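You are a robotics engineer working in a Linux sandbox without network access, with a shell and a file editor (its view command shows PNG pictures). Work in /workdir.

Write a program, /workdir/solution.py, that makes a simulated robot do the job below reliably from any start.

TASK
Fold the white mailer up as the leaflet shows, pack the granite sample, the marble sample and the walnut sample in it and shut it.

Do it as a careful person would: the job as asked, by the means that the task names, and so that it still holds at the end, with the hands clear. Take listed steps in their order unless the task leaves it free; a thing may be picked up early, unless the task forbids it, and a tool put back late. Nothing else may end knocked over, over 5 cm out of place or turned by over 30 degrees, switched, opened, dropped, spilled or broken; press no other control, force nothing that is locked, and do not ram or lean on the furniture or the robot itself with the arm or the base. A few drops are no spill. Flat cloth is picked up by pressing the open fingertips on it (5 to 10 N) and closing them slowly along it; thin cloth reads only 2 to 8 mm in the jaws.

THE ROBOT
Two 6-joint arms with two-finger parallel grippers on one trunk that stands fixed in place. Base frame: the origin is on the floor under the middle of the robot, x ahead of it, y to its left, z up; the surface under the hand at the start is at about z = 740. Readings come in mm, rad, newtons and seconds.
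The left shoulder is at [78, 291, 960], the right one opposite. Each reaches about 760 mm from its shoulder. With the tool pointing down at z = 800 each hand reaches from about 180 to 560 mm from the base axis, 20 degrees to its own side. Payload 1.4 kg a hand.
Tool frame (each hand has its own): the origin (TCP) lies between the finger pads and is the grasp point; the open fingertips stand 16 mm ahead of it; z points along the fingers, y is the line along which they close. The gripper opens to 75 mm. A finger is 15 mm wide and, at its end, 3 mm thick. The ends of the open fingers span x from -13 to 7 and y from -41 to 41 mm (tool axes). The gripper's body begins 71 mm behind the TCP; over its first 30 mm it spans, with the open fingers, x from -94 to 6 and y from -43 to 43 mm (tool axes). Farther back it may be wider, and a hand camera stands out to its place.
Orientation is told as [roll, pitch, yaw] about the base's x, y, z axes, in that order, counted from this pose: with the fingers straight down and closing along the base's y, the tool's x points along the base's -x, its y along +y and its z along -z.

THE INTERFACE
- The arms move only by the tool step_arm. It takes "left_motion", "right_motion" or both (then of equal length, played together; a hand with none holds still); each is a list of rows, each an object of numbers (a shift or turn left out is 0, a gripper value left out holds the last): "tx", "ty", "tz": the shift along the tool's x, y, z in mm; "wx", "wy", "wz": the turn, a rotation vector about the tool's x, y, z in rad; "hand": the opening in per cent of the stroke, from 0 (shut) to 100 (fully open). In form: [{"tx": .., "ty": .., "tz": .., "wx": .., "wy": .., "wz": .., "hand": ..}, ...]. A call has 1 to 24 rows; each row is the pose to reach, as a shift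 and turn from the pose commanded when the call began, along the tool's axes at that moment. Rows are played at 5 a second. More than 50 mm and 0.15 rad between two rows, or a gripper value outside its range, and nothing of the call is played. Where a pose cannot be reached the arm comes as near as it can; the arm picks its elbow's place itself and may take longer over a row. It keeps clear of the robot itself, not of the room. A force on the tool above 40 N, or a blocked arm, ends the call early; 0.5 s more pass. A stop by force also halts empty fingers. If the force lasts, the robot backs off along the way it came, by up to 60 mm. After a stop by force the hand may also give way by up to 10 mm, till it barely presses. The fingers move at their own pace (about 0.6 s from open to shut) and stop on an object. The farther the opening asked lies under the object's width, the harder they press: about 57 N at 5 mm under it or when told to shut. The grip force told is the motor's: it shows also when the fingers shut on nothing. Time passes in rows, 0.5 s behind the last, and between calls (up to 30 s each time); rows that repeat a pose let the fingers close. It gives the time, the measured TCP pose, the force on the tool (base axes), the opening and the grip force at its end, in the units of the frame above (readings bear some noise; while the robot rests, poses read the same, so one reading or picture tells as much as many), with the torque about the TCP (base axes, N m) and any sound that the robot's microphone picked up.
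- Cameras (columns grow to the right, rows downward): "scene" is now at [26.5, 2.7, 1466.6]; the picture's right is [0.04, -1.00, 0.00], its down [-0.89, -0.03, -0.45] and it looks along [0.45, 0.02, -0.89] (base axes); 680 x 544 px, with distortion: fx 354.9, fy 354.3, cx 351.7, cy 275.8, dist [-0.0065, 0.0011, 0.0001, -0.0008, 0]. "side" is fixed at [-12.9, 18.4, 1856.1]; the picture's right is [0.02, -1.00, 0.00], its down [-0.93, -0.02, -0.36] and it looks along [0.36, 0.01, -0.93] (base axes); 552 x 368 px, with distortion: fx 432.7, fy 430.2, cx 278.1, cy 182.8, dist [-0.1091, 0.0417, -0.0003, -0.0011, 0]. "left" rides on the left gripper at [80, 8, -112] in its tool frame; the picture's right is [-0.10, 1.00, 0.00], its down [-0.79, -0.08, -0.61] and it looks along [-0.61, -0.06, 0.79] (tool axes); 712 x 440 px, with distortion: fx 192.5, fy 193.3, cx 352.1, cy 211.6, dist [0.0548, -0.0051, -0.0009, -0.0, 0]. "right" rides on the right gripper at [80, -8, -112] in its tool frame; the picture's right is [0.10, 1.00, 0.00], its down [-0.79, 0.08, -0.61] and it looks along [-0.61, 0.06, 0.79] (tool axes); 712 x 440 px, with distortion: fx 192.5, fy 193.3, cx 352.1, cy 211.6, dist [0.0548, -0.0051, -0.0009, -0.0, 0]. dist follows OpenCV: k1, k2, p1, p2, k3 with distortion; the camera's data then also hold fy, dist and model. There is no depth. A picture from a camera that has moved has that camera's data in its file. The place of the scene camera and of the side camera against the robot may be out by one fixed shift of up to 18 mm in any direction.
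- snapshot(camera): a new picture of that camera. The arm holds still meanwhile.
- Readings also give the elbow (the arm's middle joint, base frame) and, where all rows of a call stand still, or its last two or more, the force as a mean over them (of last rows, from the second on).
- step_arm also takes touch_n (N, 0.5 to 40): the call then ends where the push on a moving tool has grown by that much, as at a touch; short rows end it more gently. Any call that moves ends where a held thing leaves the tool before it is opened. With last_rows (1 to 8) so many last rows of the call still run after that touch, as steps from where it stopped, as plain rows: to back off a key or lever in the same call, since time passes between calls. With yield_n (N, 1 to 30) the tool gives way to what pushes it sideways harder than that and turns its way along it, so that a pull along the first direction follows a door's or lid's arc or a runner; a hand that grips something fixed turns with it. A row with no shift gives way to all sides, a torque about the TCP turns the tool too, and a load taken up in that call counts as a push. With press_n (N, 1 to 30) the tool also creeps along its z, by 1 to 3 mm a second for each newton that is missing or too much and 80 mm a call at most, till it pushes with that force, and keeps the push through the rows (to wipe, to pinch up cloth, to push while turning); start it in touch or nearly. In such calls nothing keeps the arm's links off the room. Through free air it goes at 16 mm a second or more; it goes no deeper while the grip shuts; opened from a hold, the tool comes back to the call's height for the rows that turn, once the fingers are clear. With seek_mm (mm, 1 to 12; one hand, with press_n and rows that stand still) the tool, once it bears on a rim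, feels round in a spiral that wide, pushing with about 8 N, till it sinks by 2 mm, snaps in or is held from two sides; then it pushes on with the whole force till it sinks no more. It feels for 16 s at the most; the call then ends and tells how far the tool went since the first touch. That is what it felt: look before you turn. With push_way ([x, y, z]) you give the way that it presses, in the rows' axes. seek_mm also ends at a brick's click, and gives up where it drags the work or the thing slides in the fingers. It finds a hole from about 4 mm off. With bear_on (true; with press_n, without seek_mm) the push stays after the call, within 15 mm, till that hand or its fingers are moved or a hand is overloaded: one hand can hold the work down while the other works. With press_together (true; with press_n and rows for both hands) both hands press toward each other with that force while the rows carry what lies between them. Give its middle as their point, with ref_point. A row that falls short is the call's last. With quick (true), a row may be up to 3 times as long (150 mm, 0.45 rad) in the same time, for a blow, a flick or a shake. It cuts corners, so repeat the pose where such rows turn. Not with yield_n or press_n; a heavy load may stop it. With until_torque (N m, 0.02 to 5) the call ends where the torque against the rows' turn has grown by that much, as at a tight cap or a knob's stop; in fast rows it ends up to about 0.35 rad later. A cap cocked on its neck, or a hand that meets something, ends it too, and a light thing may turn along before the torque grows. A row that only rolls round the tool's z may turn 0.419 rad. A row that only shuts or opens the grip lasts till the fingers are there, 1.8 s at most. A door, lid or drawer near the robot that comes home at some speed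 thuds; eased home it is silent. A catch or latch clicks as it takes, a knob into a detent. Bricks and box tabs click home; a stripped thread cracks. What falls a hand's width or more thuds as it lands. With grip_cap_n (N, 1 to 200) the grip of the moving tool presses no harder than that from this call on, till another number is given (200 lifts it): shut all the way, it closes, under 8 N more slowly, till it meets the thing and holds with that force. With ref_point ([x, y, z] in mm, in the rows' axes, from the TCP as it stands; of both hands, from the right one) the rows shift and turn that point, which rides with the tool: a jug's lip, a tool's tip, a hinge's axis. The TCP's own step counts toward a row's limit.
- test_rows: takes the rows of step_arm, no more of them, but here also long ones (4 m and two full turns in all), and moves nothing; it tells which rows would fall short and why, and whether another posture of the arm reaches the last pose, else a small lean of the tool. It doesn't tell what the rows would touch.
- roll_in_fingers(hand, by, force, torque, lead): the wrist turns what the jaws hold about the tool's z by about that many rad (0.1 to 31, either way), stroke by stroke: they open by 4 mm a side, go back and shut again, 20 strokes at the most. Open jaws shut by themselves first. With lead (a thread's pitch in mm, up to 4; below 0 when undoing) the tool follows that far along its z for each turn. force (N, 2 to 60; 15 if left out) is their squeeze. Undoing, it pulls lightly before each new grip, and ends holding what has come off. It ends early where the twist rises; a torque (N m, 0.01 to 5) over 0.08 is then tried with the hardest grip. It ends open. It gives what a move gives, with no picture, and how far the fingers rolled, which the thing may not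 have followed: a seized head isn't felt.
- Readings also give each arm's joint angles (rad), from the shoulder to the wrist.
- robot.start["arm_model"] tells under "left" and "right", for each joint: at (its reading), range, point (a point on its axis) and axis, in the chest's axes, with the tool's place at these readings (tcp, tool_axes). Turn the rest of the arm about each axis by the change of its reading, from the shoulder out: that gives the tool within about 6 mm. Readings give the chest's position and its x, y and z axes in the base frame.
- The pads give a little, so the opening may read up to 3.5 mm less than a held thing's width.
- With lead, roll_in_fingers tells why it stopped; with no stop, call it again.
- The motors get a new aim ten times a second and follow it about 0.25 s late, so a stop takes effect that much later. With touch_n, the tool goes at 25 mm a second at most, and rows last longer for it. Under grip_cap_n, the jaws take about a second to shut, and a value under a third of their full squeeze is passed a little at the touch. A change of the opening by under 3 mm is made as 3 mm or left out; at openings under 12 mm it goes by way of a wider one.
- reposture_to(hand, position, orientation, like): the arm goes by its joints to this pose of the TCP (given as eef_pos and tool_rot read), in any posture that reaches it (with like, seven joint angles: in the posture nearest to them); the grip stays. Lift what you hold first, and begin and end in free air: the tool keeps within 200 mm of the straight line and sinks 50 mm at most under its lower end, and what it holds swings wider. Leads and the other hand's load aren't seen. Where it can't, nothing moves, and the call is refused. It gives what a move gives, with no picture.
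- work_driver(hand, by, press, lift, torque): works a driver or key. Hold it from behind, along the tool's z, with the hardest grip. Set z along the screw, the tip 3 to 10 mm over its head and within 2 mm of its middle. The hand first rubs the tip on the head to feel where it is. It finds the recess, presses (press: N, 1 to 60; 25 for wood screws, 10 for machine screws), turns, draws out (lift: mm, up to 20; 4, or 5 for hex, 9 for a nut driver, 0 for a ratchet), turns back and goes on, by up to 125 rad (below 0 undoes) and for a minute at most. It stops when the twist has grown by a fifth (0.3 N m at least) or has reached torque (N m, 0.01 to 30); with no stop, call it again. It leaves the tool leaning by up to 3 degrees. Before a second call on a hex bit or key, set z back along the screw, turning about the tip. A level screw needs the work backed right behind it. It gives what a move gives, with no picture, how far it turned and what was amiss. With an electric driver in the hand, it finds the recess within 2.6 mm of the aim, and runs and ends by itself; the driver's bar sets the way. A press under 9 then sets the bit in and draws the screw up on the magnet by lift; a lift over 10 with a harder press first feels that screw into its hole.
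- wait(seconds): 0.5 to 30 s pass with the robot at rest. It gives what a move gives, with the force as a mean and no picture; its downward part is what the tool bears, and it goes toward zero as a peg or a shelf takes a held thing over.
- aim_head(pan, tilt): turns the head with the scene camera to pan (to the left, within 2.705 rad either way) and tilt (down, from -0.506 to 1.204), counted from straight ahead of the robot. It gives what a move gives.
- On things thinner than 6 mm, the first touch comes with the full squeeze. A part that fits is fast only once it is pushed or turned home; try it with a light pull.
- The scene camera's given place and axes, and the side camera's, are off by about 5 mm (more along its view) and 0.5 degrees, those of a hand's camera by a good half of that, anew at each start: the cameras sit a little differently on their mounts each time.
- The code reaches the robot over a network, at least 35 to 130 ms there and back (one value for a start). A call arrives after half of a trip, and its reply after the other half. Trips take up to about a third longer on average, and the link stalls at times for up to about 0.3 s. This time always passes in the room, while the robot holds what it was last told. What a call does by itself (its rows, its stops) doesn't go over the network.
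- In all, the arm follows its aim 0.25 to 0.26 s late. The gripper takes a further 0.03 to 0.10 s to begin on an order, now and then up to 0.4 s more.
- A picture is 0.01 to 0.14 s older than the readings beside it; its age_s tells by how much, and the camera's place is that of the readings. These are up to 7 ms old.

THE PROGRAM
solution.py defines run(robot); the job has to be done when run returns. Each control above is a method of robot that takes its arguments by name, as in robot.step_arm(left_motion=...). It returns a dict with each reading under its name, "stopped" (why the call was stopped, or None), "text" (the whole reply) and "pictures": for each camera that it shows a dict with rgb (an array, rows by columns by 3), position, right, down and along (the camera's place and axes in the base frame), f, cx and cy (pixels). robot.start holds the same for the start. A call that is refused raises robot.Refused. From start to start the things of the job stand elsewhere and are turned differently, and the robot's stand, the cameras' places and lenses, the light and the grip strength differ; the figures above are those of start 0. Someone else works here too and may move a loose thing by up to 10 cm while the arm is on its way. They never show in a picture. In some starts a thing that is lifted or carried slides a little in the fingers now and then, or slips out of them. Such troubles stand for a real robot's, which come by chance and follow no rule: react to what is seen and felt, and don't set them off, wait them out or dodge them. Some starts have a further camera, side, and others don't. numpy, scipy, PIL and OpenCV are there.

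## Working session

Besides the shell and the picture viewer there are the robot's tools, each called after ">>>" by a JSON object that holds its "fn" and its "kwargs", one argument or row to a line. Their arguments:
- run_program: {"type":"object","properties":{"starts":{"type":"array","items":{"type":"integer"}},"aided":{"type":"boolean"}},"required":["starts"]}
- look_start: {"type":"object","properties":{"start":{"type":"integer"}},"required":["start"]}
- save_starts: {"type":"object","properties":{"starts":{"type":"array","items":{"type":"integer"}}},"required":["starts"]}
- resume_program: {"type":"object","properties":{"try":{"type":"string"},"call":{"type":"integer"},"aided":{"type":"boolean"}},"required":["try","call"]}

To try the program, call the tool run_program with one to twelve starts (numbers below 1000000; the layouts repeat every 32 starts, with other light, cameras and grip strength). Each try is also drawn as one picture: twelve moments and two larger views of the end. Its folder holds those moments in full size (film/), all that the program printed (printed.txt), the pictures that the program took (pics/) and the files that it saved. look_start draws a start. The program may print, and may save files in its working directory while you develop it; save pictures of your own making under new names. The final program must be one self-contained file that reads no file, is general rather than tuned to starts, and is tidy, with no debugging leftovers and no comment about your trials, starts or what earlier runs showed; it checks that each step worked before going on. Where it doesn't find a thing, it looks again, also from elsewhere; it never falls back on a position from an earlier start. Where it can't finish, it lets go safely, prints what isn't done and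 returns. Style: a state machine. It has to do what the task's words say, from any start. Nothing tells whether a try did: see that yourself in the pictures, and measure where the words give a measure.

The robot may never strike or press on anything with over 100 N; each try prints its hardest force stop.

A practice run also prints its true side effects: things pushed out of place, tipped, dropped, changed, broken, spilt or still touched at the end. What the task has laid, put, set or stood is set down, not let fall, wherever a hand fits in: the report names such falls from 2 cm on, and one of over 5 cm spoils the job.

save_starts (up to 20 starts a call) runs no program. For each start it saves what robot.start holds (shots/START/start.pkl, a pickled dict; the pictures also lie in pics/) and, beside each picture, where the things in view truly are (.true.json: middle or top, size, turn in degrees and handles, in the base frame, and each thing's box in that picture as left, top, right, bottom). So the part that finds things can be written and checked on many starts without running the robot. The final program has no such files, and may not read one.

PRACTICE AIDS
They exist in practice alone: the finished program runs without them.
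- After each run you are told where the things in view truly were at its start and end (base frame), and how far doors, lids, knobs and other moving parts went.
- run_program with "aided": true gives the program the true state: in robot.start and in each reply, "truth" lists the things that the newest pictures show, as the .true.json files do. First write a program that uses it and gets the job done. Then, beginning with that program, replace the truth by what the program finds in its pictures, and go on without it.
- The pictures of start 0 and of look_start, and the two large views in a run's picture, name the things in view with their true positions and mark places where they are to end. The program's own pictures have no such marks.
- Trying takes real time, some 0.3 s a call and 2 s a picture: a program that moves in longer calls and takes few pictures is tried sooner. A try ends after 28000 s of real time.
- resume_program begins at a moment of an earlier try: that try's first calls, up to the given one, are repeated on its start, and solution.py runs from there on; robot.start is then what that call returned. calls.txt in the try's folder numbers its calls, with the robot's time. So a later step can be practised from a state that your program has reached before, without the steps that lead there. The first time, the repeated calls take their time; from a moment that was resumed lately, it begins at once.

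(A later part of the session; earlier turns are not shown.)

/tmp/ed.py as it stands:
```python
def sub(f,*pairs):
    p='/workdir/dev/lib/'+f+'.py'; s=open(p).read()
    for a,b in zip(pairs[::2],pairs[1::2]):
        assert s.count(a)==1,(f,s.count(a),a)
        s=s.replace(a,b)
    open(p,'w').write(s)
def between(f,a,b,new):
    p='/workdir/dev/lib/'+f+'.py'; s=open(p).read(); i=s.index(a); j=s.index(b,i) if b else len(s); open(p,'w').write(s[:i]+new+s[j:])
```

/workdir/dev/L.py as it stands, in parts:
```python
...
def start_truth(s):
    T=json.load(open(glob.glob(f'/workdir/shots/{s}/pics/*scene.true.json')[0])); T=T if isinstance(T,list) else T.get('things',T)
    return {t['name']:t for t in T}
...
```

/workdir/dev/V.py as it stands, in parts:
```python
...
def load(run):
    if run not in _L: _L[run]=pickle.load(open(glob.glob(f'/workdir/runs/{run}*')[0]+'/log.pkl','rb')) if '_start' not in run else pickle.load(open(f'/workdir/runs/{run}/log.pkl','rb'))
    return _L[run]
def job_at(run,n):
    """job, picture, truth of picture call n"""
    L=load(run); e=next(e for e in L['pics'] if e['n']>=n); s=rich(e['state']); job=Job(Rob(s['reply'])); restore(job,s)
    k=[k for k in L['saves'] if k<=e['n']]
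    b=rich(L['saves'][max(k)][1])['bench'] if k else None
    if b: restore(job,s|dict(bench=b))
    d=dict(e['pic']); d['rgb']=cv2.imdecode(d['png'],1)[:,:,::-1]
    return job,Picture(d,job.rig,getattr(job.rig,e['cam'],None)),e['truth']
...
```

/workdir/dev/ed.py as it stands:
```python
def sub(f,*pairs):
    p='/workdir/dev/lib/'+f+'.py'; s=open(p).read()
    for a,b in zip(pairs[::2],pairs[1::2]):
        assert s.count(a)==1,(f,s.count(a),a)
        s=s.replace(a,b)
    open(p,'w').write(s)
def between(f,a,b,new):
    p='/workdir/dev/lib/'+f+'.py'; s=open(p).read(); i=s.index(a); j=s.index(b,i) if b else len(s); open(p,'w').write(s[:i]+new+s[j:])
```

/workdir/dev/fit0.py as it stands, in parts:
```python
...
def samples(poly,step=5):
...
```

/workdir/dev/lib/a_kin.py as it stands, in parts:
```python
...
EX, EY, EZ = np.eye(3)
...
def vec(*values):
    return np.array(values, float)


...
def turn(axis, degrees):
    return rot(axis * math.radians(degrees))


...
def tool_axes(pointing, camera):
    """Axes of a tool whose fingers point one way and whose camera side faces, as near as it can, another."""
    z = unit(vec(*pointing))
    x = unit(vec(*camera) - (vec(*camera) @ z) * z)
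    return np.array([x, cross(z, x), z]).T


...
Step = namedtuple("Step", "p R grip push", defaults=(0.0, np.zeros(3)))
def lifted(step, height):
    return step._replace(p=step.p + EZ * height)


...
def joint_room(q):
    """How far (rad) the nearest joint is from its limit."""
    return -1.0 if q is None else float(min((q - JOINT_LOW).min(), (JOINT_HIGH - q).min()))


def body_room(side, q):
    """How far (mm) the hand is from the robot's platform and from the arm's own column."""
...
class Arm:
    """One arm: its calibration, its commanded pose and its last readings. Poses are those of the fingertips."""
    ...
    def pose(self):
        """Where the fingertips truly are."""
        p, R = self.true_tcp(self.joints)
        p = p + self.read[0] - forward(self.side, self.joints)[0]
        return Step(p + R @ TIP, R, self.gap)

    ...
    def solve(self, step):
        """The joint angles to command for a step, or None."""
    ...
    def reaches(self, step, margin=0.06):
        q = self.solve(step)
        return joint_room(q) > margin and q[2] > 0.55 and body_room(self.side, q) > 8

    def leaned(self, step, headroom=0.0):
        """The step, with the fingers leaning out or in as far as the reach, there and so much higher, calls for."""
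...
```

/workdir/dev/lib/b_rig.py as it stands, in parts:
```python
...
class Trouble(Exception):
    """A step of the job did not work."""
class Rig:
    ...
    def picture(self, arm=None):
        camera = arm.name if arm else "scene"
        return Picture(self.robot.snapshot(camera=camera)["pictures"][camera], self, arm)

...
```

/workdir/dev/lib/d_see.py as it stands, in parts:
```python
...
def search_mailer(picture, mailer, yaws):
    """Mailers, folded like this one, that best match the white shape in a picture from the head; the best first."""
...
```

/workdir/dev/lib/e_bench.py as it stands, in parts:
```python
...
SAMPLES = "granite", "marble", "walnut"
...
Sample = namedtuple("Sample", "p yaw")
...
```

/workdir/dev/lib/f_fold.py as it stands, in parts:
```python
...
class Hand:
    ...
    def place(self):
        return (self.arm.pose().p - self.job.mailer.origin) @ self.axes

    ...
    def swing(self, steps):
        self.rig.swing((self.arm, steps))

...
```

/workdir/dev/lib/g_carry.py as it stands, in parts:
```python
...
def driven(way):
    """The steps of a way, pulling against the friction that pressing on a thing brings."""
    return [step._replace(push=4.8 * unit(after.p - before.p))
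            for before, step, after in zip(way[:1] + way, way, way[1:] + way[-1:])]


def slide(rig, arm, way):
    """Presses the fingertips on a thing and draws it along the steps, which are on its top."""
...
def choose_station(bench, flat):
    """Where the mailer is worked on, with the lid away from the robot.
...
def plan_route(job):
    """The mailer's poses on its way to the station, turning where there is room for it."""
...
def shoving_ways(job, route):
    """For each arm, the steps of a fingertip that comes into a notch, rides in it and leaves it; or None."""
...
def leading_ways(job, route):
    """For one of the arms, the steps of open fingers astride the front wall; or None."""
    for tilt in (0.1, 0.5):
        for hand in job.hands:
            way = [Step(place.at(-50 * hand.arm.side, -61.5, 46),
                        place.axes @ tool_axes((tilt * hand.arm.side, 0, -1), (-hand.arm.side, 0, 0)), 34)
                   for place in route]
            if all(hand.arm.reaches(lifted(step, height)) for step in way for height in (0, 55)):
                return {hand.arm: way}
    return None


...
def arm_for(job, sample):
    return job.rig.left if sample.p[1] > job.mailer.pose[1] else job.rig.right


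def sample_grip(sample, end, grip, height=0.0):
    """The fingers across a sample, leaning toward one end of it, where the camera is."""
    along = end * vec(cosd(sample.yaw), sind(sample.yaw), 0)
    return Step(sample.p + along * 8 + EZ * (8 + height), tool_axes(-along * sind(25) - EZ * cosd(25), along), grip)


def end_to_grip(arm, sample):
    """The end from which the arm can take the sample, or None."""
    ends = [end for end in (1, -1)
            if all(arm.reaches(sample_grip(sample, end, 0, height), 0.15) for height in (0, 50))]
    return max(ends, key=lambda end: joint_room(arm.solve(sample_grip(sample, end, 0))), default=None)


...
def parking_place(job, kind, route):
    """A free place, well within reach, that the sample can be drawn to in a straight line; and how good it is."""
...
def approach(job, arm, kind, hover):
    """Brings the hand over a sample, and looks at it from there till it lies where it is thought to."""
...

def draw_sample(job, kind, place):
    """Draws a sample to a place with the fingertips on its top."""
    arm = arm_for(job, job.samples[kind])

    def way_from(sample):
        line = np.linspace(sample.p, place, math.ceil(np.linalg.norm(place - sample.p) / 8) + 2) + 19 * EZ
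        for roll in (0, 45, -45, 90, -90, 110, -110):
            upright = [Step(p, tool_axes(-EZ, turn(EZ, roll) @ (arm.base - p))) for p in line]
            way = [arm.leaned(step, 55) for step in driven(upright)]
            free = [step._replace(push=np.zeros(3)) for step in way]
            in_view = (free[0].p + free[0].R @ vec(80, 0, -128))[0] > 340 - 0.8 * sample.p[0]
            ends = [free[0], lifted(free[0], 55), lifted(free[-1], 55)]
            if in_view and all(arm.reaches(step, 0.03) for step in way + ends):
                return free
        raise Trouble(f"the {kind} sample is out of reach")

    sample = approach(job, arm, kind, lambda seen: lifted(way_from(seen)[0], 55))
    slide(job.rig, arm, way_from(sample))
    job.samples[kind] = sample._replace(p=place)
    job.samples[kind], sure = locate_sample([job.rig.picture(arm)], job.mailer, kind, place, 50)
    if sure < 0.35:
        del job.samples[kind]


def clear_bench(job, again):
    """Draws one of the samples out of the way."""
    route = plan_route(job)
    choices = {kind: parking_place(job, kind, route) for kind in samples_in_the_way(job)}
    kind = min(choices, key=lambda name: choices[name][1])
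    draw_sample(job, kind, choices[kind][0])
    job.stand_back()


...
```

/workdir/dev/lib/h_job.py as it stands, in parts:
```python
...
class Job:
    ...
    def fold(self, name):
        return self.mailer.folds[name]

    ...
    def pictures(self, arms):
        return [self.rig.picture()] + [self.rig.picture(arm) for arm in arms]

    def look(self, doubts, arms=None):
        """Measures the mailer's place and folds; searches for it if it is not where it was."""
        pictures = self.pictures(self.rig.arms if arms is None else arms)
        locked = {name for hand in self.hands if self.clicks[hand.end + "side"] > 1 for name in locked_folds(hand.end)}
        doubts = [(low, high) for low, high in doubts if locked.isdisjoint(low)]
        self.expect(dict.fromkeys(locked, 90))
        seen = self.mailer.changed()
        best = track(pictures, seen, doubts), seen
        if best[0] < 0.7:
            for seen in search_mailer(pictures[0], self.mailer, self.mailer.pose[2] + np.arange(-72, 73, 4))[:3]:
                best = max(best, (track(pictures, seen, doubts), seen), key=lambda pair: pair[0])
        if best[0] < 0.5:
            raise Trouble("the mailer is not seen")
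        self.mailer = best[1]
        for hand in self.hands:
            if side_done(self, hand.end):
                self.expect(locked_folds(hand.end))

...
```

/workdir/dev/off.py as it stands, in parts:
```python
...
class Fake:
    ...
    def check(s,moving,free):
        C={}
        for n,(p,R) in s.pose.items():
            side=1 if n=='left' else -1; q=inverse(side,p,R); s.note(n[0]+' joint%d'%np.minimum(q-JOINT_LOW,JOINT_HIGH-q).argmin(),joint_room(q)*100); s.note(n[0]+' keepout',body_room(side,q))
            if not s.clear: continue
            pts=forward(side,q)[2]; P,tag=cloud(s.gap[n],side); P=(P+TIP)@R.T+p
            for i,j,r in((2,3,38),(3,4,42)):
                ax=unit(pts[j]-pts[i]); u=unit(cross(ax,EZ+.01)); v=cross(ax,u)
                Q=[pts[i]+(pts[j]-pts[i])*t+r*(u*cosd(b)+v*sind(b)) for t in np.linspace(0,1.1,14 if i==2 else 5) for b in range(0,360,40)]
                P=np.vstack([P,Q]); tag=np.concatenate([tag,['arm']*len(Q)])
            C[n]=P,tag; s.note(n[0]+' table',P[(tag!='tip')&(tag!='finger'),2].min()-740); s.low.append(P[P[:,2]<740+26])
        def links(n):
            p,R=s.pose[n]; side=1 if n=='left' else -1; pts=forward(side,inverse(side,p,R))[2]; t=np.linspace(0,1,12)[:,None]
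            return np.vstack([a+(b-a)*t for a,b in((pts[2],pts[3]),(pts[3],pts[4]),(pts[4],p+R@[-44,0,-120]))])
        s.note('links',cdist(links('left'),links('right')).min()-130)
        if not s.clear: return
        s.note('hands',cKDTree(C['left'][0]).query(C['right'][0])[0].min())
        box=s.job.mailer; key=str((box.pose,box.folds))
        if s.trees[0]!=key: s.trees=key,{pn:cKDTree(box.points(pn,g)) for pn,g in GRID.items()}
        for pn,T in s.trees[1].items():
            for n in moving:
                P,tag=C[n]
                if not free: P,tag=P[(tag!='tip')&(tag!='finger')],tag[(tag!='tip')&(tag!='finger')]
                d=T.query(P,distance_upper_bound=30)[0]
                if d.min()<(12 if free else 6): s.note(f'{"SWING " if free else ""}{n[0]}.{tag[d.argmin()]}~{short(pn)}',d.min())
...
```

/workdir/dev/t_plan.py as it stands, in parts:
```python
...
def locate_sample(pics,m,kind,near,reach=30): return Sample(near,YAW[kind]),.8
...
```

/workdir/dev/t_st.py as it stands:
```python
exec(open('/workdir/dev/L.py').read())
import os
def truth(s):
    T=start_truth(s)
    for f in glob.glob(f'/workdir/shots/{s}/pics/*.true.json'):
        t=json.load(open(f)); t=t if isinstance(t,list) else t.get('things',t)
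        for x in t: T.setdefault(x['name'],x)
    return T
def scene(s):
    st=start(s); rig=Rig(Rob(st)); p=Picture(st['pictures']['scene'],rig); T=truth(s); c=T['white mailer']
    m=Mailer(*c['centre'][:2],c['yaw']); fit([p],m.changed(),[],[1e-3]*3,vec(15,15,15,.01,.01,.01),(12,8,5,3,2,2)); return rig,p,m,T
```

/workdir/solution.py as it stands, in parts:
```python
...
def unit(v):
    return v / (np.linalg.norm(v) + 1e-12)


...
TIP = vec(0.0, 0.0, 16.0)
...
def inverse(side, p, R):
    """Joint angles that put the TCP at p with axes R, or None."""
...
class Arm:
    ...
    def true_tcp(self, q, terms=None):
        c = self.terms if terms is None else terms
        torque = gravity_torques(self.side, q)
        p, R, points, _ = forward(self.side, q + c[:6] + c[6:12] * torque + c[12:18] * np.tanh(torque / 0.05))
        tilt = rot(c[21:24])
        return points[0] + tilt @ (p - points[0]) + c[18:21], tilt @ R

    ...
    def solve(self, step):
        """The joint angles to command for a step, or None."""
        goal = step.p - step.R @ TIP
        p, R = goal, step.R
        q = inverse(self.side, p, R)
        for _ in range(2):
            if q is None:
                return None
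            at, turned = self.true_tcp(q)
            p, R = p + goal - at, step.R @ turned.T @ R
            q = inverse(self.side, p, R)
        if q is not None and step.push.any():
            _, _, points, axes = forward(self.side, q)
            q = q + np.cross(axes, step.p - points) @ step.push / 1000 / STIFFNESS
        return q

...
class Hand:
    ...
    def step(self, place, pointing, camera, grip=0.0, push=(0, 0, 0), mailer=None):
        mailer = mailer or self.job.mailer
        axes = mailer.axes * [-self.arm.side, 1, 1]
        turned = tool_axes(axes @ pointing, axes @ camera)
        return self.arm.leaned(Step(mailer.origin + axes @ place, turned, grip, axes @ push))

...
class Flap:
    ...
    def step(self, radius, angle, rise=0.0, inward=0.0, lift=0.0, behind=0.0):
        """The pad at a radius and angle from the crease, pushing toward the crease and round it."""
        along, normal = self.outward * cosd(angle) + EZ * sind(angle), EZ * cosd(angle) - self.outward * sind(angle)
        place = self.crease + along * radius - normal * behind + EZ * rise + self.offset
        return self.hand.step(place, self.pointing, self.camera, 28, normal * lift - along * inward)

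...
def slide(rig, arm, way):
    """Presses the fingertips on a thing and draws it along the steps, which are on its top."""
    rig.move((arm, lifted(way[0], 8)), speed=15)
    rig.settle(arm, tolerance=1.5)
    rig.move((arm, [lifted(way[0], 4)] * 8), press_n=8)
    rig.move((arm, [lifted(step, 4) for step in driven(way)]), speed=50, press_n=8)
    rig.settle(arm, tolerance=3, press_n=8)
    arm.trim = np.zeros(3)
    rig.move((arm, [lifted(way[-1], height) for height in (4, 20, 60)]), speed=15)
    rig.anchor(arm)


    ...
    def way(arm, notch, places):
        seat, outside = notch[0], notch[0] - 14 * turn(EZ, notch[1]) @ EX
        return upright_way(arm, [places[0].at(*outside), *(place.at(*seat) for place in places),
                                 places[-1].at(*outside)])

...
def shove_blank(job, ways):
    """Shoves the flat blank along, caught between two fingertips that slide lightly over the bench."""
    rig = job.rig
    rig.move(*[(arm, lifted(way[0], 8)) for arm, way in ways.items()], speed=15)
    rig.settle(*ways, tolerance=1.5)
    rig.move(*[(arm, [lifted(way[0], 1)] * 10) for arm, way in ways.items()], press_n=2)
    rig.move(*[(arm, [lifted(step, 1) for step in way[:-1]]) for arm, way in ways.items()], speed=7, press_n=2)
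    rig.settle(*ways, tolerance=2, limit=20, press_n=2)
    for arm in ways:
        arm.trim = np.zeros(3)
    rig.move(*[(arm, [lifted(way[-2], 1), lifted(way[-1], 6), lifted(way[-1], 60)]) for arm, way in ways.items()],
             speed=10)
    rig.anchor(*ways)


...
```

```bash
cd /workdir/dev; cat > /tmp/t5.py <<'E'
exec(open('/workdir/dev/V.py').read())
for s in range(22):
    T=start_truth(s); out=[]
    for k in SAMPLES:
        t=T.get(k+' sample')
        if t: x,y=t['centre'][:2]; out.append(f"({x:.0f},{y:.0f},{(t['yaw']+90)%180:.0f}) r{math.hypot(x-60,abs(y)-300):.0f}")
    print(s,T['white mailer']['centre'][:2],round(T['white mailer']['yaw']),*out)
job,p,T=job_at('077_start51',499); arm=job.rig.left; s=Sample(vec(207,387,740),168)
for end in(1,-1):
    for h in(0,50):
        q=arm.solve(sample_grip(s,end,0,h)); print(end,h,q,None if q is None else (round(joint_room(q),2),round(body_room(1,q))))
print(parking_place(job,'granite',[job.mailer]))
job,p,T=job_at('077_start38',60); job.station=choose_station(job.bench,True); route=plan_route(job)
while not (ways := shoving_ways(job, route)) and len(route) > 3: route = route[:len(route) * 3 // 4]
arm=job.rig.left
for st in ways[arm][-3:]:
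    for h in(1,6,55,60):
        q=arm.solve(lifted(st,h)); print(st.p,st.R[:,2],h,None if q is None else np.round(q*100),joint_room(q))
E
python3 /tmp/t5.py
```

```text
0 [340.0, -38.0] -83 (283,331,82) r225 (475,270,10) r416 (514,-388,70) r462
1 [558.0, -57.0] 111 (399,372,73) r347 (542,326,154) r483 (539,-361,164) r483
2 [405.0, 173.0] -116 (275,417,33) r245 (572,421,88) r526 (374,-319,135) r315
3 [355.0, -81.0] -143 (499,224,107) r446 (360,250,67) r304 (249,-346,37) r195
4 [405.0, -99.0] -75 (289,268,42) r231 (259,404,56) r225 (197,-192,93) r174
5 [419.0, -163.0] -22 (514,308,110) r454 (412,296,165) r352 (399,-427,177) r362
6 [453.0, -138.0] 2 (389,235,55) r335 (637,264,133) r578 (572,-373,63) r517
7 [419.0, -106.0] -94 (469,372,138) r415 (417,262,18) r359 (344,-436,29) r315
8 [452.0, -105.0] -110 (453,349,107) r396 (572,286,4) r512 (573,-395,26) r522
9 [471.0, -16.0] -133 (417,221,120) r366 (554,263,166) r495 (708,-349,175) r650
10 [283.0, 25.0] -80 (222,404,160) r193 (409,321,3) r350 (479,-182,22) r435
11 [365.0, -86.0] -127 (447,230,165) r393 (284,285,73) r225 (288,-410,121) r253
12 [454.0, -12.0] -95 (627,202,159) r575 (441,350,55) r384 (326,-268,124) r268
13 [489.0, -65.0] 21 (431,466,129) r406 (555,349,171) r497 (565,-255,108) r507
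14 [310.0, 20.0] -64 (275,342,30) r219 (466,320,140) r406 (314,-365,52) r262
15 [492.0, -156.0] 136 (399,293,88) r339 (516,413,51) r470 (624,-472,109) r590
16 [426.0, -60.0] -108 (290,143,103) r278 (380,266,80) r322 (384,-410,3) r342
17 [480.0, -118.0] -108 (357,155,25) r331 (491,263,86) r433 (480,-427,8) r439
18 [439.0, -138.0] -33 (467,395,77) r418 (477,232,167) r423 (437,-363,166) r382
19 [343.0, 57.0] -143 (216,379,170) r175 (444,483,135) r425 (451,-370,104) r397
20 [479.0, -165.0] -27 (508,355,99) r451 (606,285,16) r546 (677,-450,160) r635
21 [416.0, 111.0] -116 (249,383,12) r206 (438,405,87) r392 (349,-390,173) r303
1 0 [-0.8 -0.1  3.  -0.   1.2 -0.9] (0.09, -24)
1 50 [-0.7 -0.4  2.8  0.4  1.2 -0.9] (0.21, 3)
-1 0 [-0.4  0.3  2.5  0.7  1.8  2.7] (-0.59, 9)
-1 50 [-0.4  0.1  2.5  0.9  1.8  2.7] (-0.59, 31)
(array([350., 390., 740.]), np.float64(7.050177302735017))
[529.3 116.6 740. ] [ 0.  -0.1 -1. ] 1 [ 44. 125.  72. 111. 151. -80.] 0.4220607394594986
[529.3 116.6 740. ] [ 0.  -0.1 -1. ] 6 [ 44. 125.  71. 113. 151. -80.] 0.4084205297552379
[529.3 116.6 740. ] [ 0.  -0.1 -1. ] 55 [ 43. 122.  58. 129. 151. -80.] 0.2443565144813129
[529.3 116.6 740. ] [ 0.  -0.1 -1. ] 60 [ 43. 122.  56. 131. 151. -80.] 0.22300109364170995
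[531.7 115.9 740. ] [ 0.  -0.1 -1. ] 1 [ 44. 118.  87.  99. 152. -80.] 0.5502499056588701
[531.7 115.9 740. ] [ 0.  -0.1 -1. ] 6 [ 44. 117.  87. 100. 152. -80.] 0.5371644903943271
[531.7 115.9 740. ] [ 0.  -0.1 -1. ] 55 [ 43. 112.  77. 115. 152. -80.] 0.38947132596699285
[531.7 115.9 740. ] [ 0.  -0.1 -1. ] 60 [ 43. 111.  76. 116. 152. -80.] 0.37202582827315966
[535.3 129.4 740. ] [ 0.  -0.1 -1. ] 1 [ 41. 126.  71. 112. 151. -83.] 0.4147739562692654
[535.3 129.4 740. ] [ 0.  -0.1 -1. ] 6 [ 41. 125.  70. 113. 151. -83.] 0.40106868261125195
[535.3 129.4 740. ] [ 0.  -0.1 -1. ] 55 [ 41. 122.  56. 130. 151. -83.] 0.2350497540950962
[535.3 129.4 740. ] [ 0.  -0.1 -1. ] 60 None -1.0
```

```bash
cd /workdir/dev; cat > /tmp/e.py <<'E'
exec(open('/workdir/dev/ed.py').read())
sub('a_kin','''        goal = step.p - step.R @ TIP
        p, R = goal, step.R
        q = inverse(self.side, p, R)
        for _ in range(2):
            if q is None:
                return None
            at, turned = self.true_tcp(q)
            p, R = p + goal - at, step.R @ turned.T @ R
            q = inverse(self.side, p, R)
''','''        goal = step.p - step.R @ TIP
        p, R = goal, step.R
        q = inverse(self.side, p, R)
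        if q is None:
            p = goal + 20 * unit(self.base - goal)
            q = inverse(self.side, p, R)
        for _ in range(2):
            if q is None:
                return None
            at, turned = self.true_tcp(q)
            p, R = p + goal - at, step.R @ turned.T @ R
            q = inverse(self.side, p, R)
''')
sub('g_carry','for height in (4, 20, 60)]','for height in (4, 20, 55)]','lifted(way[-1], 6), lifted(way[-1], 60)])','lifted(way[-1], 6), lifted(way[-1], 55)])')
E
python3 /tmp/e.py; python3 /tmp/t5.py | tail -4; cat mkterms.py; python3 mkterms.py; timeout 500 python3 offs.py 382 -10 -90 "front wall,lift lid"; sed -n 1185,1190p ../solution.py
```

```text
[535.3 129.4 740. ] [ 0.  -0.1 -1. ] 1 [ 41. 126.  71. 112. 151. -83.] 0.4147739562692654
[535.3 129.4 740. ] [ 0.  -0.1 -1. ] 6 [ 41. 125.  70. 113. 151. -83.] 0.40106868261125195
[535.3 129.4 740. ] [ 0.  -0.1 -1. ] 55 [ 41. 122.  56. 130. 151. -83.] 0.2350497540950962
[535.3 129.4 740. ] [ 0.  -0.1 -1. ] 60 [ 41. 123.  54. 132. 151. -83.] 0.21308952227272604
# collects calibration terms of logged runs -> terms.pkl
exec(open('/workdir/dev/V.py').read())
out={}
for r in sorted(glob.glob('/workdir/runs/0[5-9]*_*')):
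    run=r.split('/')[-1]
    if int(run[:3])<55: continue
    try: L=load(run)
    except Exception: continue
    k=[k for k,v in L['saves'].items() if v[0]=='front wall']
    if k: s=rich(L['saves'][min(k)][1]); out[int(run.split('start')[1])]=[a['terms'] for a in s['arms']],s['mailer'].pose
    _L.clear()
pickle.dump(out,open('terms.pkl','wb')); print(sorted(out))
[0, 1, 2, 5, 6, 9, 10, 12, 13, 14, 15, 20, 21, 33, 35, 37, 39, 40, 41, 43, 45, 47, 48, 49, 50, 51, 52]
  front wall links (24, 6, 'scoop:133') [27, 28, 30] med 34
    worker.swing(spatula(175, 50))
    worker.move(spatula(165, 9), 12)
    worker.settle()
    worker.move([spatula(162, 3, (0, 0, -1.5)), spatula(140, 3, (-1, 0, -1.5))], 5)
    worker.move([spatula(97 + 43 * cosd(angle), 3 + 43 * sind(angle), 2.5 * vec(-sind(angle), 0, cosd(angle)))
                 for angle in (10, 25, 40, 55, 62)], 6)
```

```bash
cd /workdir/dev; cat lib/e_bench.py; grep -n "def search_mailer" -A32 lib/d_see.py
```

```text
# ---------------------------------------------------------------- the bench and the samples

SAMPLES = "granite", "marble", "walnut"
SAMPLE_CORNERS = vec(*[(x, y, z) for x in (-40, 40) for y in (-22, 22) for z in (0, 18)])
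CELL = 5.0
MAP_X, MAP_Y = np.arange(50, 1000, CELL), np.arange(-750, 750, CELL)


def ramp(values, low, high):
    return np.clip((values - low) / (high - low), 0, 1).astype(np.float32)


def covered(picture, mailer, grid, margin, within=np.inf):
    """Which points of a grid are in line with the mailer (or, within 1, behind it), with a margin of so many cells."""
    depth = card_depth(mailer.frames(), picture.place, grid.reshape(-1, 3)).min(0).reshape(grid.shape[:2])
    return cv2.dilate((depth < within).astype(np.uint8), np.ones((2 * margin + 1,) * 2)) > 0


def tints(picture, mailer, grid):
    """How much darker, bluer and greener than the bench's wood a picture is at the points of a grid."""
    middle = table_grid(np.arange(320, 620, 12.0), np.arange(-480, 480, 12.0))
    bare = picture.shows(middle) & ~covered(picture, mailer, middle, 1)
    colours = picture.from_above(picture.logs, middle)[bare if bare.sum() > 20 else ...].reshape(-1, 3)
    blueness = colours[:, 2] - colours[:, 0]
    wood = np.median(colours[blueness < np.percentile(blueness, 15) + 0.17], axis=0)
    red, green, blue = np.moveaxis(picture.from_above(picture.logs, grid) - wood, -1, 0)
    return -green, blue - red, green - red


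class Bench:
    """The bench's front edge, and how far each place on it is from the leaflet and from its other edges."""

    def __init__(self, picture, mailer):
        grid = table_grid(MAP_X, MAP_Y)
        dark, blue, _ = tints(picture, mailer, grid)
        seen = picture.shows(grid) & ~covered(picture, mailer, grid, 3)
        wood = (blue < 0.16) & (dark < 0.55)
        middle = seen & (np.abs(grid[..., 1]) < 450)
        share = (middle & wood & (dark < 0.4)).sum(1) / np.maximum(middle.sum(1), 1)
        self.front = MAP_X[np.argmax(np.cumsum((0.5 - share) * (MAP_X < 420)))] + CELL / 2
        other = (seen & ~wood & (grid[..., 0] > self.front + 10)).astype(np.uint8)
        other = cv2.morphologyEx(cv2.medianBlur(other, 3), cv2.MORPH_OPEN, np.ones((13, 13)))
        self.distances = cv2.distanceTransform(1 - other, cv2.DIST_L2, 5) * CELL

    def room(self, points):
        cells = np.clip((points[..., :2] - [MAP_X[0], MAP_Y[0]]) / CELL + 0.5, 0, vec(*self.distances.shape) - 1)
        return self.distances[cells[..., 0].astype(int), cells[..., 1].astype(int)]


# A sample's middle, on the surface that it lies on, and the way (degrees) of its long side.
Sample = namedtuple("Sample", "p yaw")


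def sample_looks(picture, mailer, grid, kind):
    """How much each point of a grid looks like that sample, how much like any thing, and whether it is seen."""
    dark, blue, green = tints(picture, mailer, grid)
    if kind == "marble":
        own = ramp(green, 0.12, 0.19)
    elif kind == "walnut":
        own = ramp(blue / 3 - green, 0.02, 0.05) * ramp(dark, -0.1, 0.15) * ramp(blue, 0.42, 0.3)
    else:
        grain = cv2.GaussianBlur(np.abs(picture.bright - cv2.medianBlur(picture.bright, 5)), (0, 0), 1.5)
        own = ramp(picture.from_above(grain, grid), 0.008, 0.03) * ramp(blue, 0.08, 0.18) * ramp(green, 0.22, 0.16)
    thing = np.maximum(own, ramp(blue, 0.12, 0.24) * ~covered(picture, mailer, grid, 1))
    steep = np.linalg.norm(grid - picture.place, axis=-1) < 2.2 * (picture.place[2] - TABLE)
    return own, thing, (steep & picture.shows(grid) & ~covered(picture, mailer, grid, 0, 1)).astype(np.float32)


def sample_shape(picture, sample, cell, size):
    """The sample as a picture shows it, in a square grid at half its height."""
    corners = SAMPLE_CORNERS @ turn(EZ, sample.yaw).T + sample.p
    rays = corners - picture.place
    flat = picture.place + rays * ((sample.p[2] + 9 - picture.place[2]) / rays[:, 2:]) - sample.p
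    shape = np.zeros((size, size), np.uint8)
    outline = cv2.convexHull(((flat[:, 1::-1] / cell + size // 2) * 16).astype(np.int32))
    return cv2.fillConvexPoly(shape, outline, 1, shift=4).astype(np.float32)


def locate_sample(pictures, mailer, kind, near, reach=30):
    """The sample of that kind within reach of a place, and how sure that is (0 to 1)."""
    cell, half = 2.0, 32
    offsets = np.arange(-half - reach // 2, half + reach // 2 + 1) * cell
    grid = table_grid(near[0] + offsets, near[1] + offsets, near[2] + 9)
    looks = [sample_looks(picture, mailer, grid, kind) for picture in pictures]
    best = -np.inf, None, 0.0
    for yaw in range(0, 180, 4):
        score = own_sum = seen_sum = 0
        for picture, (own, thing, seen) in zip(pictures, looks):
            shape = sample_shape(picture, Sample(near, yaw), cell, 2 * half + 1)
            rim = cv2.dilate(shape, np.ones((9, 9))) - shape
            score += cv2.matchTemplate((own / 2 + thing - 0.45) * seen, shape - rim, cv2.TM_CCORR)
            own_sum += cv2.matchTemplate(own * seen, shape - rim, cv2.TM_CCORR) / shape.sum()
            seen_sum += cv2.matchTemplate(seen, shape, cv2.TM_CCORR) / shape.sum()
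        i, j = np.unravel_index(score.argmax(), score.shape)
        if score[i, j] > best[0]:
            found = Sample(vec(*grid[i + half, j + half, :2], near[2]), yaw)
            best = score[i, j], found, own_sum[i, j] / max(seen_sum[i, j], 0.8)
    return best[1:]


def search_sample(pictures, mailer, bench, kind, slack):
    """The sample of that kind, wherever on the bench the pictures show it, or None."""
    grid = table_grid(MAP_X, MAP_Y, TABLE + 9)
    total, count = 0, 0
    for picture in pictures:
        own, _, seen = sample_looks(picture, mailer, grid, kind)
        total, count = total + own * seen, count + seen
    own = total / np.maximum(count, 1)
    score = cv2.GaussianBlur(own, (0, 0), 3) - cv2.GaussianBlur(own, (0, 0), 9)
    beyond = grid[..., 0] - bench.front
    score *= (beyond > 15 - 40 * (bench.front < 210)) & (beyond < 600) & (np.abs(grid[..., 1]) < 560)
    score *= bench.room(grid) > 0
    tried = []
    for _ in range(3):
        i, j = np.unravel_index(score.argmax(), score.shape)
        tried.append(locate_sample(pictures, mailer, kind, vec(MAP_X[i], MAP_Y[j], TABLE)))
        score *= np.linalg.norm(grid - grid[i, j], axis=-1) > 50
    sample, sure = max(tried, key=lambda pair: pair[1])
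    return sample if sure + slack > (0.56 if kind == "granite" else 0.42) else None
192:def search_mailer(picture, mailer, yaws):
193-    """Mailers, folded like this one, that best match the white shape in a picture from the head; the best first."""
194-    xs, ys, half = np.arange(-150, 1100, 5.0), np.arange(-750, 750, 5.0), 76
195-    grid = table_grid(xs, ys)
196-    white = picture.from_above(cv2.GaussianBlur(picture.white, (0, 0), 0.7), grid)
197-    seen = picture.shows(grid).astype(np.float32)
198-    slopes = [cv2.Sobel(white, cv2.CV_32F, *order, scale=0.25) for order in ((0, 1), (1, 0))]
199-    scale = cv2.erode(seen, np.ones((3, 3))) / (np.hypot(*slopes) + 0.12)
200-    slopes, matches = [slope * scale for slope in slopes], []
201-    around = np.arange(-half, half + 1) * 5.0
202-    for yaw in yaws:
203-        tried = Mailer(*mailer.pose[:2], yaw, mailer.folds)
204-        patch = table_grid(around + tried.pose[0], around + tried.pose[1]).reshape(-1, 3)
205-        shape = np.isfinite(card_depth(tried.frames(), picture.place, patch).min(0)).reshape(2 * half + 1, -1)
206-        shape = cv2.GaussianBlur(shape.astype(np.float32), (0, 0), 0.9)
207-        score = sum(cv2.matchTemplate(slope, cv2.Sobel(shape, cv2.CV_32F, *order), cv2.TM_CCORR)
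208-                    for slope, order in zip(slopes, ((0, 1), (1, 0))))
209-        i, j = np.unravel_index(score.argmax(), score.shape)
210-        matches.append((score[i, j], Mailer(xs[i + half], ys[j + half], yaw, mailer.folds)))
211-    return [match for _, match in sorted(matches, key=lambda pair: -pair[0])]
212-
213-
214-def edges_of(names):
215-    """Which edge points ride on any of these panels."""
216-    return RIDES_ON[EDGE_PANEL][:, [NAMES.index(name) for name in names]].any(1)
217-
218-
219-def likeness(pictures, mailer):
220-    """Grows with each stretch of edge that is seen where it should be, and shrinks with each that is not."""
221-    total = 0.0
222-    for picture in pictures:
223-        edges = Edges(picture, mailer)
224-        crowd = np.maximum(1 - cdist(edges.pixels, edges.pixels, "sqeuclidean") / 12, 0).sum(1)
```

```bash
cd /workdir/dev; sed -i "s/s.note(n\[0\]+' keepout',body_room(side,q))/s.note(n[0]+' keepout',body_room(side,q)); s.note(n[0]+' bend',(q[2]-.24)*100)/" off.py
cat > /tmp/t6.py <<'E'
exec(open('/workdir/dev/V.py').read())
TERMS=pickle.load(open('/workdir/dev/terms.pkl','rb'))
def ways(arm,sample,place,mode):
    for lead in (0,1)[:1+(mode>0)]:
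        R=turn(EZ,sample.yaw); off=R@np.clip(R.T@(40*unit(place-sample.p)),[-27,-9,0],[27,9,0])*lead
        line=np.linspace(sample.p,place,6)+19*EZ+off
        for roll in (0,45,-45,90,-90,110,-110)+(mode>1)*(20,-20,70,-70):
            upright=[Step(p,tool_axes(-EZ,turn(EZ,roll)@(arm.base-p))) for p in line]
            way=[arm.leaned(step,55) for step in driven(upright)]
            free=[step._replace(push=np.zeros(3)) for step in way]
            in_view=(free[0].p+free[0].R@vec(80,0,-128))[0]>340-0.8*sample.p[0]
            ends=[free[0],lifted(free[0],55),lifted(free[-1],55)]
            if in_view and all(arm.reaches(step,0.03) for step in way+ends): return lead,roll,free
for st in(51,):
  arm=Arm('left'); arm.terms[:]=TERMS[st][0][0]
  for mode in(0,1):
    print('mode',mode,'rows x, cols y=150..510')
    for x in range(180,261,15):
        row=''
        for y in range(150,511,40):
            c=''
            for yaw in(0,90):
                s=Sample(vec(x,y,740),yaw)
                g=end_to_grip(arm,s); w=ways(arm,s,vec(350,np.clip(y,300,440),740),mode) if g is None else None
                c+='G' if g else '.' if not w else 'dL'[w[0]]
            row+=c+' '
        print(x,row)
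E
timeout 550 python3 /tmp/t6.py
```

```text
mode 0 rows x, cols y=150..510
180 .. .. .. .. .. .. .. .. dd Gd 
195 .. .. .. .. .. .. .. .. dd Gd 
210 dd dd dd dd .. dd dd dd dd GG 
225 dG dG dG dG dG dG dG dG dG GG 
240 dG dG dG dG dG dG dG dG dG GG 
255 dG dG dG dG dG dG dG dG dG GG 
mode 1 rows x, cols y=150..510
180 .. .. .. .. .. .. .. .. dd Gd 
195 L. L. L. L. L. L. L. L. dd Gd 
210 dd dd dd dd LL dd dd dd dd GG 
225 dG dG dG dG dG dG dG dG dG GG 
240 dG dG dG dG dG dG dG dG dG GG 
255 dG dG dG dG dG dG dG dG dG GG 
```

```bash
cd /workdir/dev; sed -i 's/if in_view and all/if all/; s/for mode in(0,1):/for mode in(1,2):/; s/range(180,261,15)/range(170,221,10)/' /tmp/t6.py; timeout 550 python3 /tmp/t6.py; grep -n "pack walnut" -A12 ../runs/052_start4/log.txt | cut -c1-200 | head -40
```

```text
mode 1 rows x, cols y=150..510
170 LL LL LL LL LL L. LL LL dd dd 
180 dd dd dd dd dd LL dd dd dd Gd 
190 dd dd dd dd dd dd dd dd dd Gd 
200 dd dd dd dd dd dd dd dd dd GG 
210 dd dd dd dd dd dd dd dd dd GG 
220 dG dG dG dG dG dG dG dG dG GG 
mode 2 rows x, cols y=150..510
170 LL LL LL LL LL LL LL LL dd dd 
180 dd dd dd dd dd dd dd dd dd Gd 
190 dd dd dd dd dd dd dd dd dd Gd 
200 dd dd dd dd dd dd dd dd dd GG 
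210 dd dd dd dd dd dd dd dd dd GG 
220 dG dG dG dG dG dG dG dG dG GG 
60:[471] >>> pack walnut  t=881 real=1076
61-[473]    locate walnut [ 215. -197.   80.] 0.43 [ 197. -192.  749.   93.]
62-[475]    locate walnut [ 203. -197.  104.] 0.42 [ 197. -192.  749.   93.]
63-[477]    locate walnut [ 209. -195.  112.] 0.41 [ 197. -192.  749.   93.]
64-[477]    TROUBLE <run_path>.Trouble: the walnut sample is not where it was ['pack_sample 1678', 'draw_sample 1656', 'approach 1639']
65-[493]    = [391.2 -49.  -89.2]/[388. -47. -89.] front=89/90 back=88/89 lw=3/1 lt=81/92 rw=-7/-8 rt=76/85 ri=87/94  gra=in[-63.   6.]/[393.   3. 752.   1.] mar=in[ 0. 20.]/[395. -49. 752.   1.] wal=
66-[493] >>> find samples 1 t=902 real=1092
67-[501]    = [391.1 -48.9 -89.1]/[388. -47. -89.] front=89/90 back=88/89 lw=3/1 lt=80/92 rw=-7/-8 rt=75/85 ri=87/94  gra=in[-63.   6.]/[393.   3. 752.   1.] mar=in[ 0. 20.]/[395. -49. 752.   1.] wal=
68-[501] >>> right side 1 t=905 real=1099
69-[505]    ! step_arm ['stopped in row 1 (left hand): the force on the tool passed its limit at 49 N (the readings are from after the stop); the commanded pose is now the measured one']
70-[505]    TROUBLE <run_path>.Trouble: a move ended early: stopped in row 1 (left hand): the force on the tool passed its limit at 49 N (the readings are from after the stop); the commanded pose is n
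71-[521]    = [391.8 -48.5 -89.1]/[388. -47. -89.] front=89/90 back=88/89 lw=3/1 lt=81/92 rw=-7/-8 rt=81/85 ri=87/94 
72:[521] >>> pack walnut 1 t=929 real=1120
73-[523]    locate walnut [ 209. -197.  116.] 0.34 [ 197. -192.  749.   93.]
74-[523]    TROUBLE <run_path>.Trouble: the walnut sample is not where it was ['pack_sample 1678', 'draw_sample 1656', 'approach 1639']
75-[539]    = [391.2 -49.  -89.1]/[388. -47. -89.] front=89/90 back=88/89 lw=3/1 lt=80/92 rw=-7/-8 rt=79/85 ri=87/94  gra=in[-63.   6.]/[394.   3. 752.   1.] mar=in[ 0. 20.]/[395. -49. 752.   1.] wal=
76-[539] >>> find samples 2 t=948 real=1134
77-[547]    = [391.5 -48.7 -89.2]/[388. -47. -89.] front=89/90 back=88/89 lw=3/1 lt=80/92 rw=-7/-8 rt=77/85 ri=87/94  gra=in[-63.   6.]/[394.   3. 752.   1.] mar=in[ 0. 20.]/[395. -49. 752.   1.] wal=
78:[547] >>> pack walnut 2 t=956 real=1143
79-[549]    locate walnut [ 210. -196.  112.] 0.38 [ 197. -192.  749.   93.]
80-[551]    locate walnut [ 204. -198.  104.] 0.40 [ 197. -192.  749.   93.]
81-[553]    locate walnut [ 206. -196.  108.] 0.41 [ 197. -192.  749.   93.]
82-[560]    locate walnut [ 342. -384.   56.] 0.61 [ 341. -378.  749.   56.]
83-[564]    = [391.1 -47.6 -89.1]/[388. -47. -89.] front=89/90 back=88/89 lw=4/1 lt=80/92 rw=-7/-8 rt=76/85 ri=87/94  gra=in[-63.   6.]/[394.   3. 752.   1.] mar=in[ 0. 20.]/[395. -49. 752.   1.] wal=
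84:[564] >>> pack walnut 3 t=978 real=1163
85-[566]    locate walnut [ 342. -384.   56.] 0.73 [ 341. -378.  749.   56.]
86-[574]    track 1 share 0.94 moved 3.5 [393.2 -49.  -89.5]
87-[580]    locate walnut [409.9 -94.6 112. ] 0.47 [396. -97. 752.   1.]
88-[585]    = [391.6 -48.4 -89.7]/[388. -47. -89.] front=93/90 back=88/89 lw=5/1 lt=81/92 rw=-8/-8 rt=75/85 ri=87/94  gra=in[-63.   6.]/[394.   3. 752.   1.] mar=in[ 0. 20.]/[395. -45. 752. 178.] wal=
89-[585] >>> right side 2 t=1008 real=1196
90-[592]    ! step_arm ['stopped in row 3 (left hand): the force on the tool passed its limit at 48 N (the readings are from after the stop); the commanded pose is now the measured one']
91-[592]    TROUBLE <run_path>.Trouble: a move ended early: stopped in row 3 (left hand): the force on the tool passed its limit at 48 N (the readings are from after the stop); the commanded pose is n
92-[608]    track 3 share 0.87 moved 9.5 [399.5 -51.8 -90.1]
93-[608]    = [399.5 -51.8 -90.1]/[395. -51. -89.] front=93/90 back=88/89 lw=4/1 lt=81/92 rw=-8/-8 rt=87/85 ri=90/94 
94-[608] >>> place mailer 2 t=1034 real=1222
95-[623]    track 3 share 0.87 moved 13.2 [393.5 -45.  -89.7]
96-[623]    = [393.5 -45.  -89.7]/[390. -44. -89.] front=93/90 back=89/89 lw=5/1 lt=81/92 rw=-9/-8 rt=85/85 ri=90/94 
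```

```bash
cd /workdir/dev; cat > /tmp/e.py <<'E'
exec(open('/workdir/dev/ed.py').read())
between('g_carry','def draw_sample','def clear_bench','''def drawing_way(arm, start, end):
    """The steps of shut fingertips that draw a sample by its top from one place to another; or None."""
    line = np.linspace(start, end, math.ceil(np.linalg.norm(end - start) / 8) + 2) + 19 * EZ
    for roll in (0, 45, -45, 90, -90, 110, -110, 20, -20, 70, -70):
        upright = [Step(p, tool_axes(-EZ, turn(EZ, roll) @ (arm.base - p))) for p in line]
        way = [arm.leaned(step, 55) for step in driven(upright)]
        free = [step._replace(push=np.zeros(3)) for step in way]
        if all(arm.reaches(step, 0.03) for step in way + [free[0], lifted(free[0], 55), lifted(free[-1], 55)]):
            return free
    return None


def draw_sample(job, kind, place):
    """Draws a sample to a place by its middle, or by its leading end. The camera keeps out from over the platform."""
    arm = arm_for(job, job.samples[kind])

    def way_from(sample, least_x=0.0):
        axes, start = turn(EZ, sample.yaw), vec(max(sample.p[0], least_x), *sample.p[1:])
        lead = axes @ np.clip(40 * unit(place - sample.p) @ axes, (-27, -9, 0), (27, 9, 0))
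        if way := drawing_way(arm, start, place) or drawing_way(arm, start + lead, place + lead):
            return way
        raise Trouble(f"the {kind} sample is out of reach")

    way = way_from(approach(job, arm, kind, lambda seen: lifted(way_from(seen, 260)[0], 55)))
    job.rig.swing((arm, lifted(way[0], 55)))
    slide(job.rig, arm, way)
    job.samples[kind], sure = locate_sample([job.rig.picture(arm)], job.mailer, kind, place, 50)
    if sure < 0.35:
        del job.samples[kind]


''')
sub('h_job','''            for seen in search_mailer(pictures[0], self.mailer, self.mailer.pose[2] + np.arange(-72, 73, 4))[:3]:
''','''            turns = np.arange(-180, 180, 4) if self.fold("front") < 45 else np.arange(-72, 73, 4)
            for seen in search_mailer(pictures[0], self.mailer, self.mailer.pose[2] + turns)[:4]:
''')
E
python3 /tmp/e.py; grep -v "track" ../runs/077_start40/log.txt | cut -c1-230 | sed -n 9,26p;  grep "force on" ../runs/077_start40/log.txt | cut -c1-200; grep -v track ../runs/077_start52/log.txt | cut -c1-200 | sed -n 9,26p; grep -v track ../runs/077_start50/log.txt | grep -A14 "pack walnut  " | cut -c1-300
```

```text
[43] >>> bring mailer  t=55 real=67
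[59]    = [453.4 -10.4 -83.1]/[455. -12. -83.] 
[59] >>> refine calibration  t=82 real=97
[96]    = [453.7 -11.8 -83. ]/[455. -12. -83.] 
[96] >>> front wall  t=128 real=137
[135]    = [454.6 -12.2 -82.5]/[455. -13. -82.] front=94/95 lfe=-41/-43 rfe=-41/-43 
[135] >>> bring mailer 1 t=200 real=228
[147]    = [382.5  -9.3 -89.8]/[383. -10. -90.] front=87/89 lfe=-42/-43 rfe=-42/-43 
[147] >>> front wall 1 t=223 real=253
[171]    = [382.5  -9.8 -89.8]/[383. -11. -90.] front=94/97 lfe=-45/-45 rfe=-45/-45 
[171] >>> lift lid  t=264 real=299
[221]    = [384.3  -9.1 -89.3]/[383. -11. -89.] front=94/97 back=40/-0 lfe=-44/-45 rfe=-46/-45 rw=30/31 
[221] >>> back wall  t=358 real=401
[244]    = [382.9  -9.7 -89.5]/[383. -11. -89.] front=89/97 back=93/-0 lfe=-44/-45 lbe=-24/0 rfe=-46/-45 rbe=-21/-23 rw=30/28 
[244] >>> left ears  t=417 real=464
[274]    = [382.3 -10.3 -89.6]/[383. -11. -89.] front=80/92 back=79/91 lfe=96/93 lbe=95/92 rfe=-44/-45 rbe=-22/-23 rw=31/28 
[274] >>> right ears  t=497 real=560
[304]    = [383.3 -10.  -89.6]/[384. -11. -89.] front=80/82 back=79/80 lfe=95/93 lbe=94/92 rfe=96/93 rbe=95/93 rw=31/29 
[359]    ! step_arm ['stopped in row 4 (right hand): the force on the tool passed its limit at 40 N (the readings are from after the stop); the commanded pose is now the measured one']
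[43] >>> bring mailer  t=57 real=68
[62]    = [467.2  -4.1 -79.4]/[463.   0. -79.] 
[62] >>> place mailer  t=93 real=109
[78]    = [463.2  -5.3 -80.3]/[459.  -2. -80.] 
[78] >>> place mailer 1 t=116 real=127
[95]    = [463.1  -7.  -80.1]/[459.  -3. -80.] 
[95] >>> refine calibration  t=140 real=147
[132]    = [462.8  -8.9 -80.2]/[459.  -3. -80.] 
[132] >>> front wall  t=190 real=188
[174]    = [464.1  -8.3 -79.8]/[460.  -3. -80.] front=94/95 lfe=-40/-42 rfe=-41/-42 
[174] >>> bring mailer 1 t=268 real=282
[185]    = [382.8  -8.7 -89.7]/[379.  -4. -90.] front=88/89 lfe=-40/-42 rfe=-41/-42 
[185] >>> lift lid  t=291 real=304
[235]    = [383.1  -8.6 -89.7]/[379.  -4. -90.] front=88/89 back=39/-0 lfe=-43/-42 rfe=-41/-42 rw=29/29 
[235] >>> back wall  t=387 real=405
[259]    = [382.7  -9.5 -90. ]/[379.  -4. -90.] front=87/89 back=92/-0 lfe=-44/-42 lbe=-22/-23 rfe=-40/-42 rbe=-23/0 rw=28/27 
[259] >>> left ears  t=448 real=473
[289]    = [382.9  -9.6 -89.8]/[379.  -4. -90.] front=82/88 back=80/91 lfe=94/93 lbe=98/96 rfe=-40/-42 rbe=-24/-23 rw=28/27 
[484] >>> pack walnut  t=912 real=994
[486]    locate walnut [ 388. -401.    8.] 0.30 [ 366. -396.  749.  168.]
[486]    TROUBLE <run_path>.Trouble: the walnut sample is not where it was ['pack_sample 1877', 'approach 1824']
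[502]    = [389.7 -18.  -89.5]/[402. -15. -90.] front=90/91 back=92/89 lt=90/86 rw=-6/-6  gra=in[-51.   4.]/[405.  34. 752.   0.] mar=in[0. 4.]/[404. -19. 752.   1.] wal=?/[ 366. -396.  749.  168.]
[502] >>> find samples 1 t=930 real=1007
[510]    = [389.6 -18.  -89.5]/[402. -15. -90.] front=90/91 back=92/89 lt=90/86 rw=-6/-6  gra=in[-51.   4.]/[405.  34. 752.   0.] mar=in[0. 4.]/[404. -19. 752.   1.] wal=[ 356. -400.  164.]/[ 366. -396.  749.  168.]
[510] >>> pack walnut 1 t=933 real=1014
[512]    locate walnut [ 356. -400.  168.] 0.71 [ 366. -396.  749.  168.]
[514]    locate walnut [ 356. -400.  168.] 0.69 [ 366. -396.  749.  168.]
[532]    locate walnut [374.  -68.9   0. ] 0.86 [401. -68. 752.   0.]
[537]    = [390.7 -18.5 -89.7]/[402. -15. -90.] front=91/91 back=92/89 lt=90/86 rw=-7/-6  gra=in[-51.   4.]/[405.  34. 752.   0.] mar=in[0. 4.]/[405. -14. 752. 179.] wal=in[51.  4.]/[401. -68. 752.   0.]
[537] >>> tuck flap  t=967 real=1046
[557]    = [390.3 -17.6 -89.5]/[402. -15. -90.] front=91/91 back=91/89 lid=-7/-1 tuck=61/0 lt=90/86 rw=-4/-6 
[557] >>> left wing  t=1010 real=1101
[577]    = [390.4 -18.2 -89.7]/[402. -15. -90.] front=91/91 back=91/90 lid=-11/-6 tuck=62/0 lw=98/98 lt=90/86 rw=-5/-6 
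```

```bash
cd /workdir/dev; cat > /tmp/e.py <<'E'
exec(open('/workdir/dev/ed.py').read())
sub('g_carry','''            way = [Step(place.at(-50 * hand.arm.side, -61.5, 46),
                        place.axes @ tool_axes((tilt * hand.arm.side, 0, -1), (-hand.arm.side, 0, 0)), 34)''',
'''            way = [Step(place.at(-50 * hand.arm.side, -58, 46),
                        place.axes @ tool_axes((tilt * hand.arm.side, -0.08, -1), (-hand.arm.side, 0, 0)), 34)''')
E
python3 /tmp/e.py; awk 'length>120{print FILENAME": "FNR": "$0}' lib/[a-w]_*.py; PACK=1 timeout 570 python3 t_plan.py 1 4 9 10 19 21 6 2>&1 | cut -c1-300
```

```text
lib/c_box.py: 20:     "front": ("floor", (0, -61.5), (0, -1), both_halves([(105, -61.5), (105, -124.7), (10, -124.8), (7, -118), (2, -115)])),
lib/d_see.py: 56:         return self.framed(points) & ~behind.any(-1) & (points[..., 0] > 168) & (at_platform > 856 * (self.place[0] < 168))
lib/h_job.py: 10:                      ((200, 10, 100), (-0.87, 0.4, -0.58), (-0.5, -0.87, 0)), ((80, -115, 65), (-0.3, 0.25, -1), OUTWARD)]
1 y0=-10  room=138 >[524  23 171]ad >[450 -10 278]ad  lead[382 -10 270]  4s
4 y0=-10 g[350 350]  room=120 >[382 -10 -90]ab  draw marble draw walnut  3s
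9 y0=-60 g[420 350]  room=10 >[450 -60 -82]ab  lead[382 -10 -90] draw walnut  3s
10 y0=-10 w[ 480 -370]  room=42 >[382 -10 -90]ba  draw granite  3s
19 y0=-10  room=84 >[382 -10 -90]ab  draw granite  3s
21 y0=-10  room=33 >[382 -10 -90]ab  draw granite  3s
6 y0=-10 g[390 350]  room=47 >[406 -10 -87]ca  lead[382 -10 -90] draw marble  4s
```

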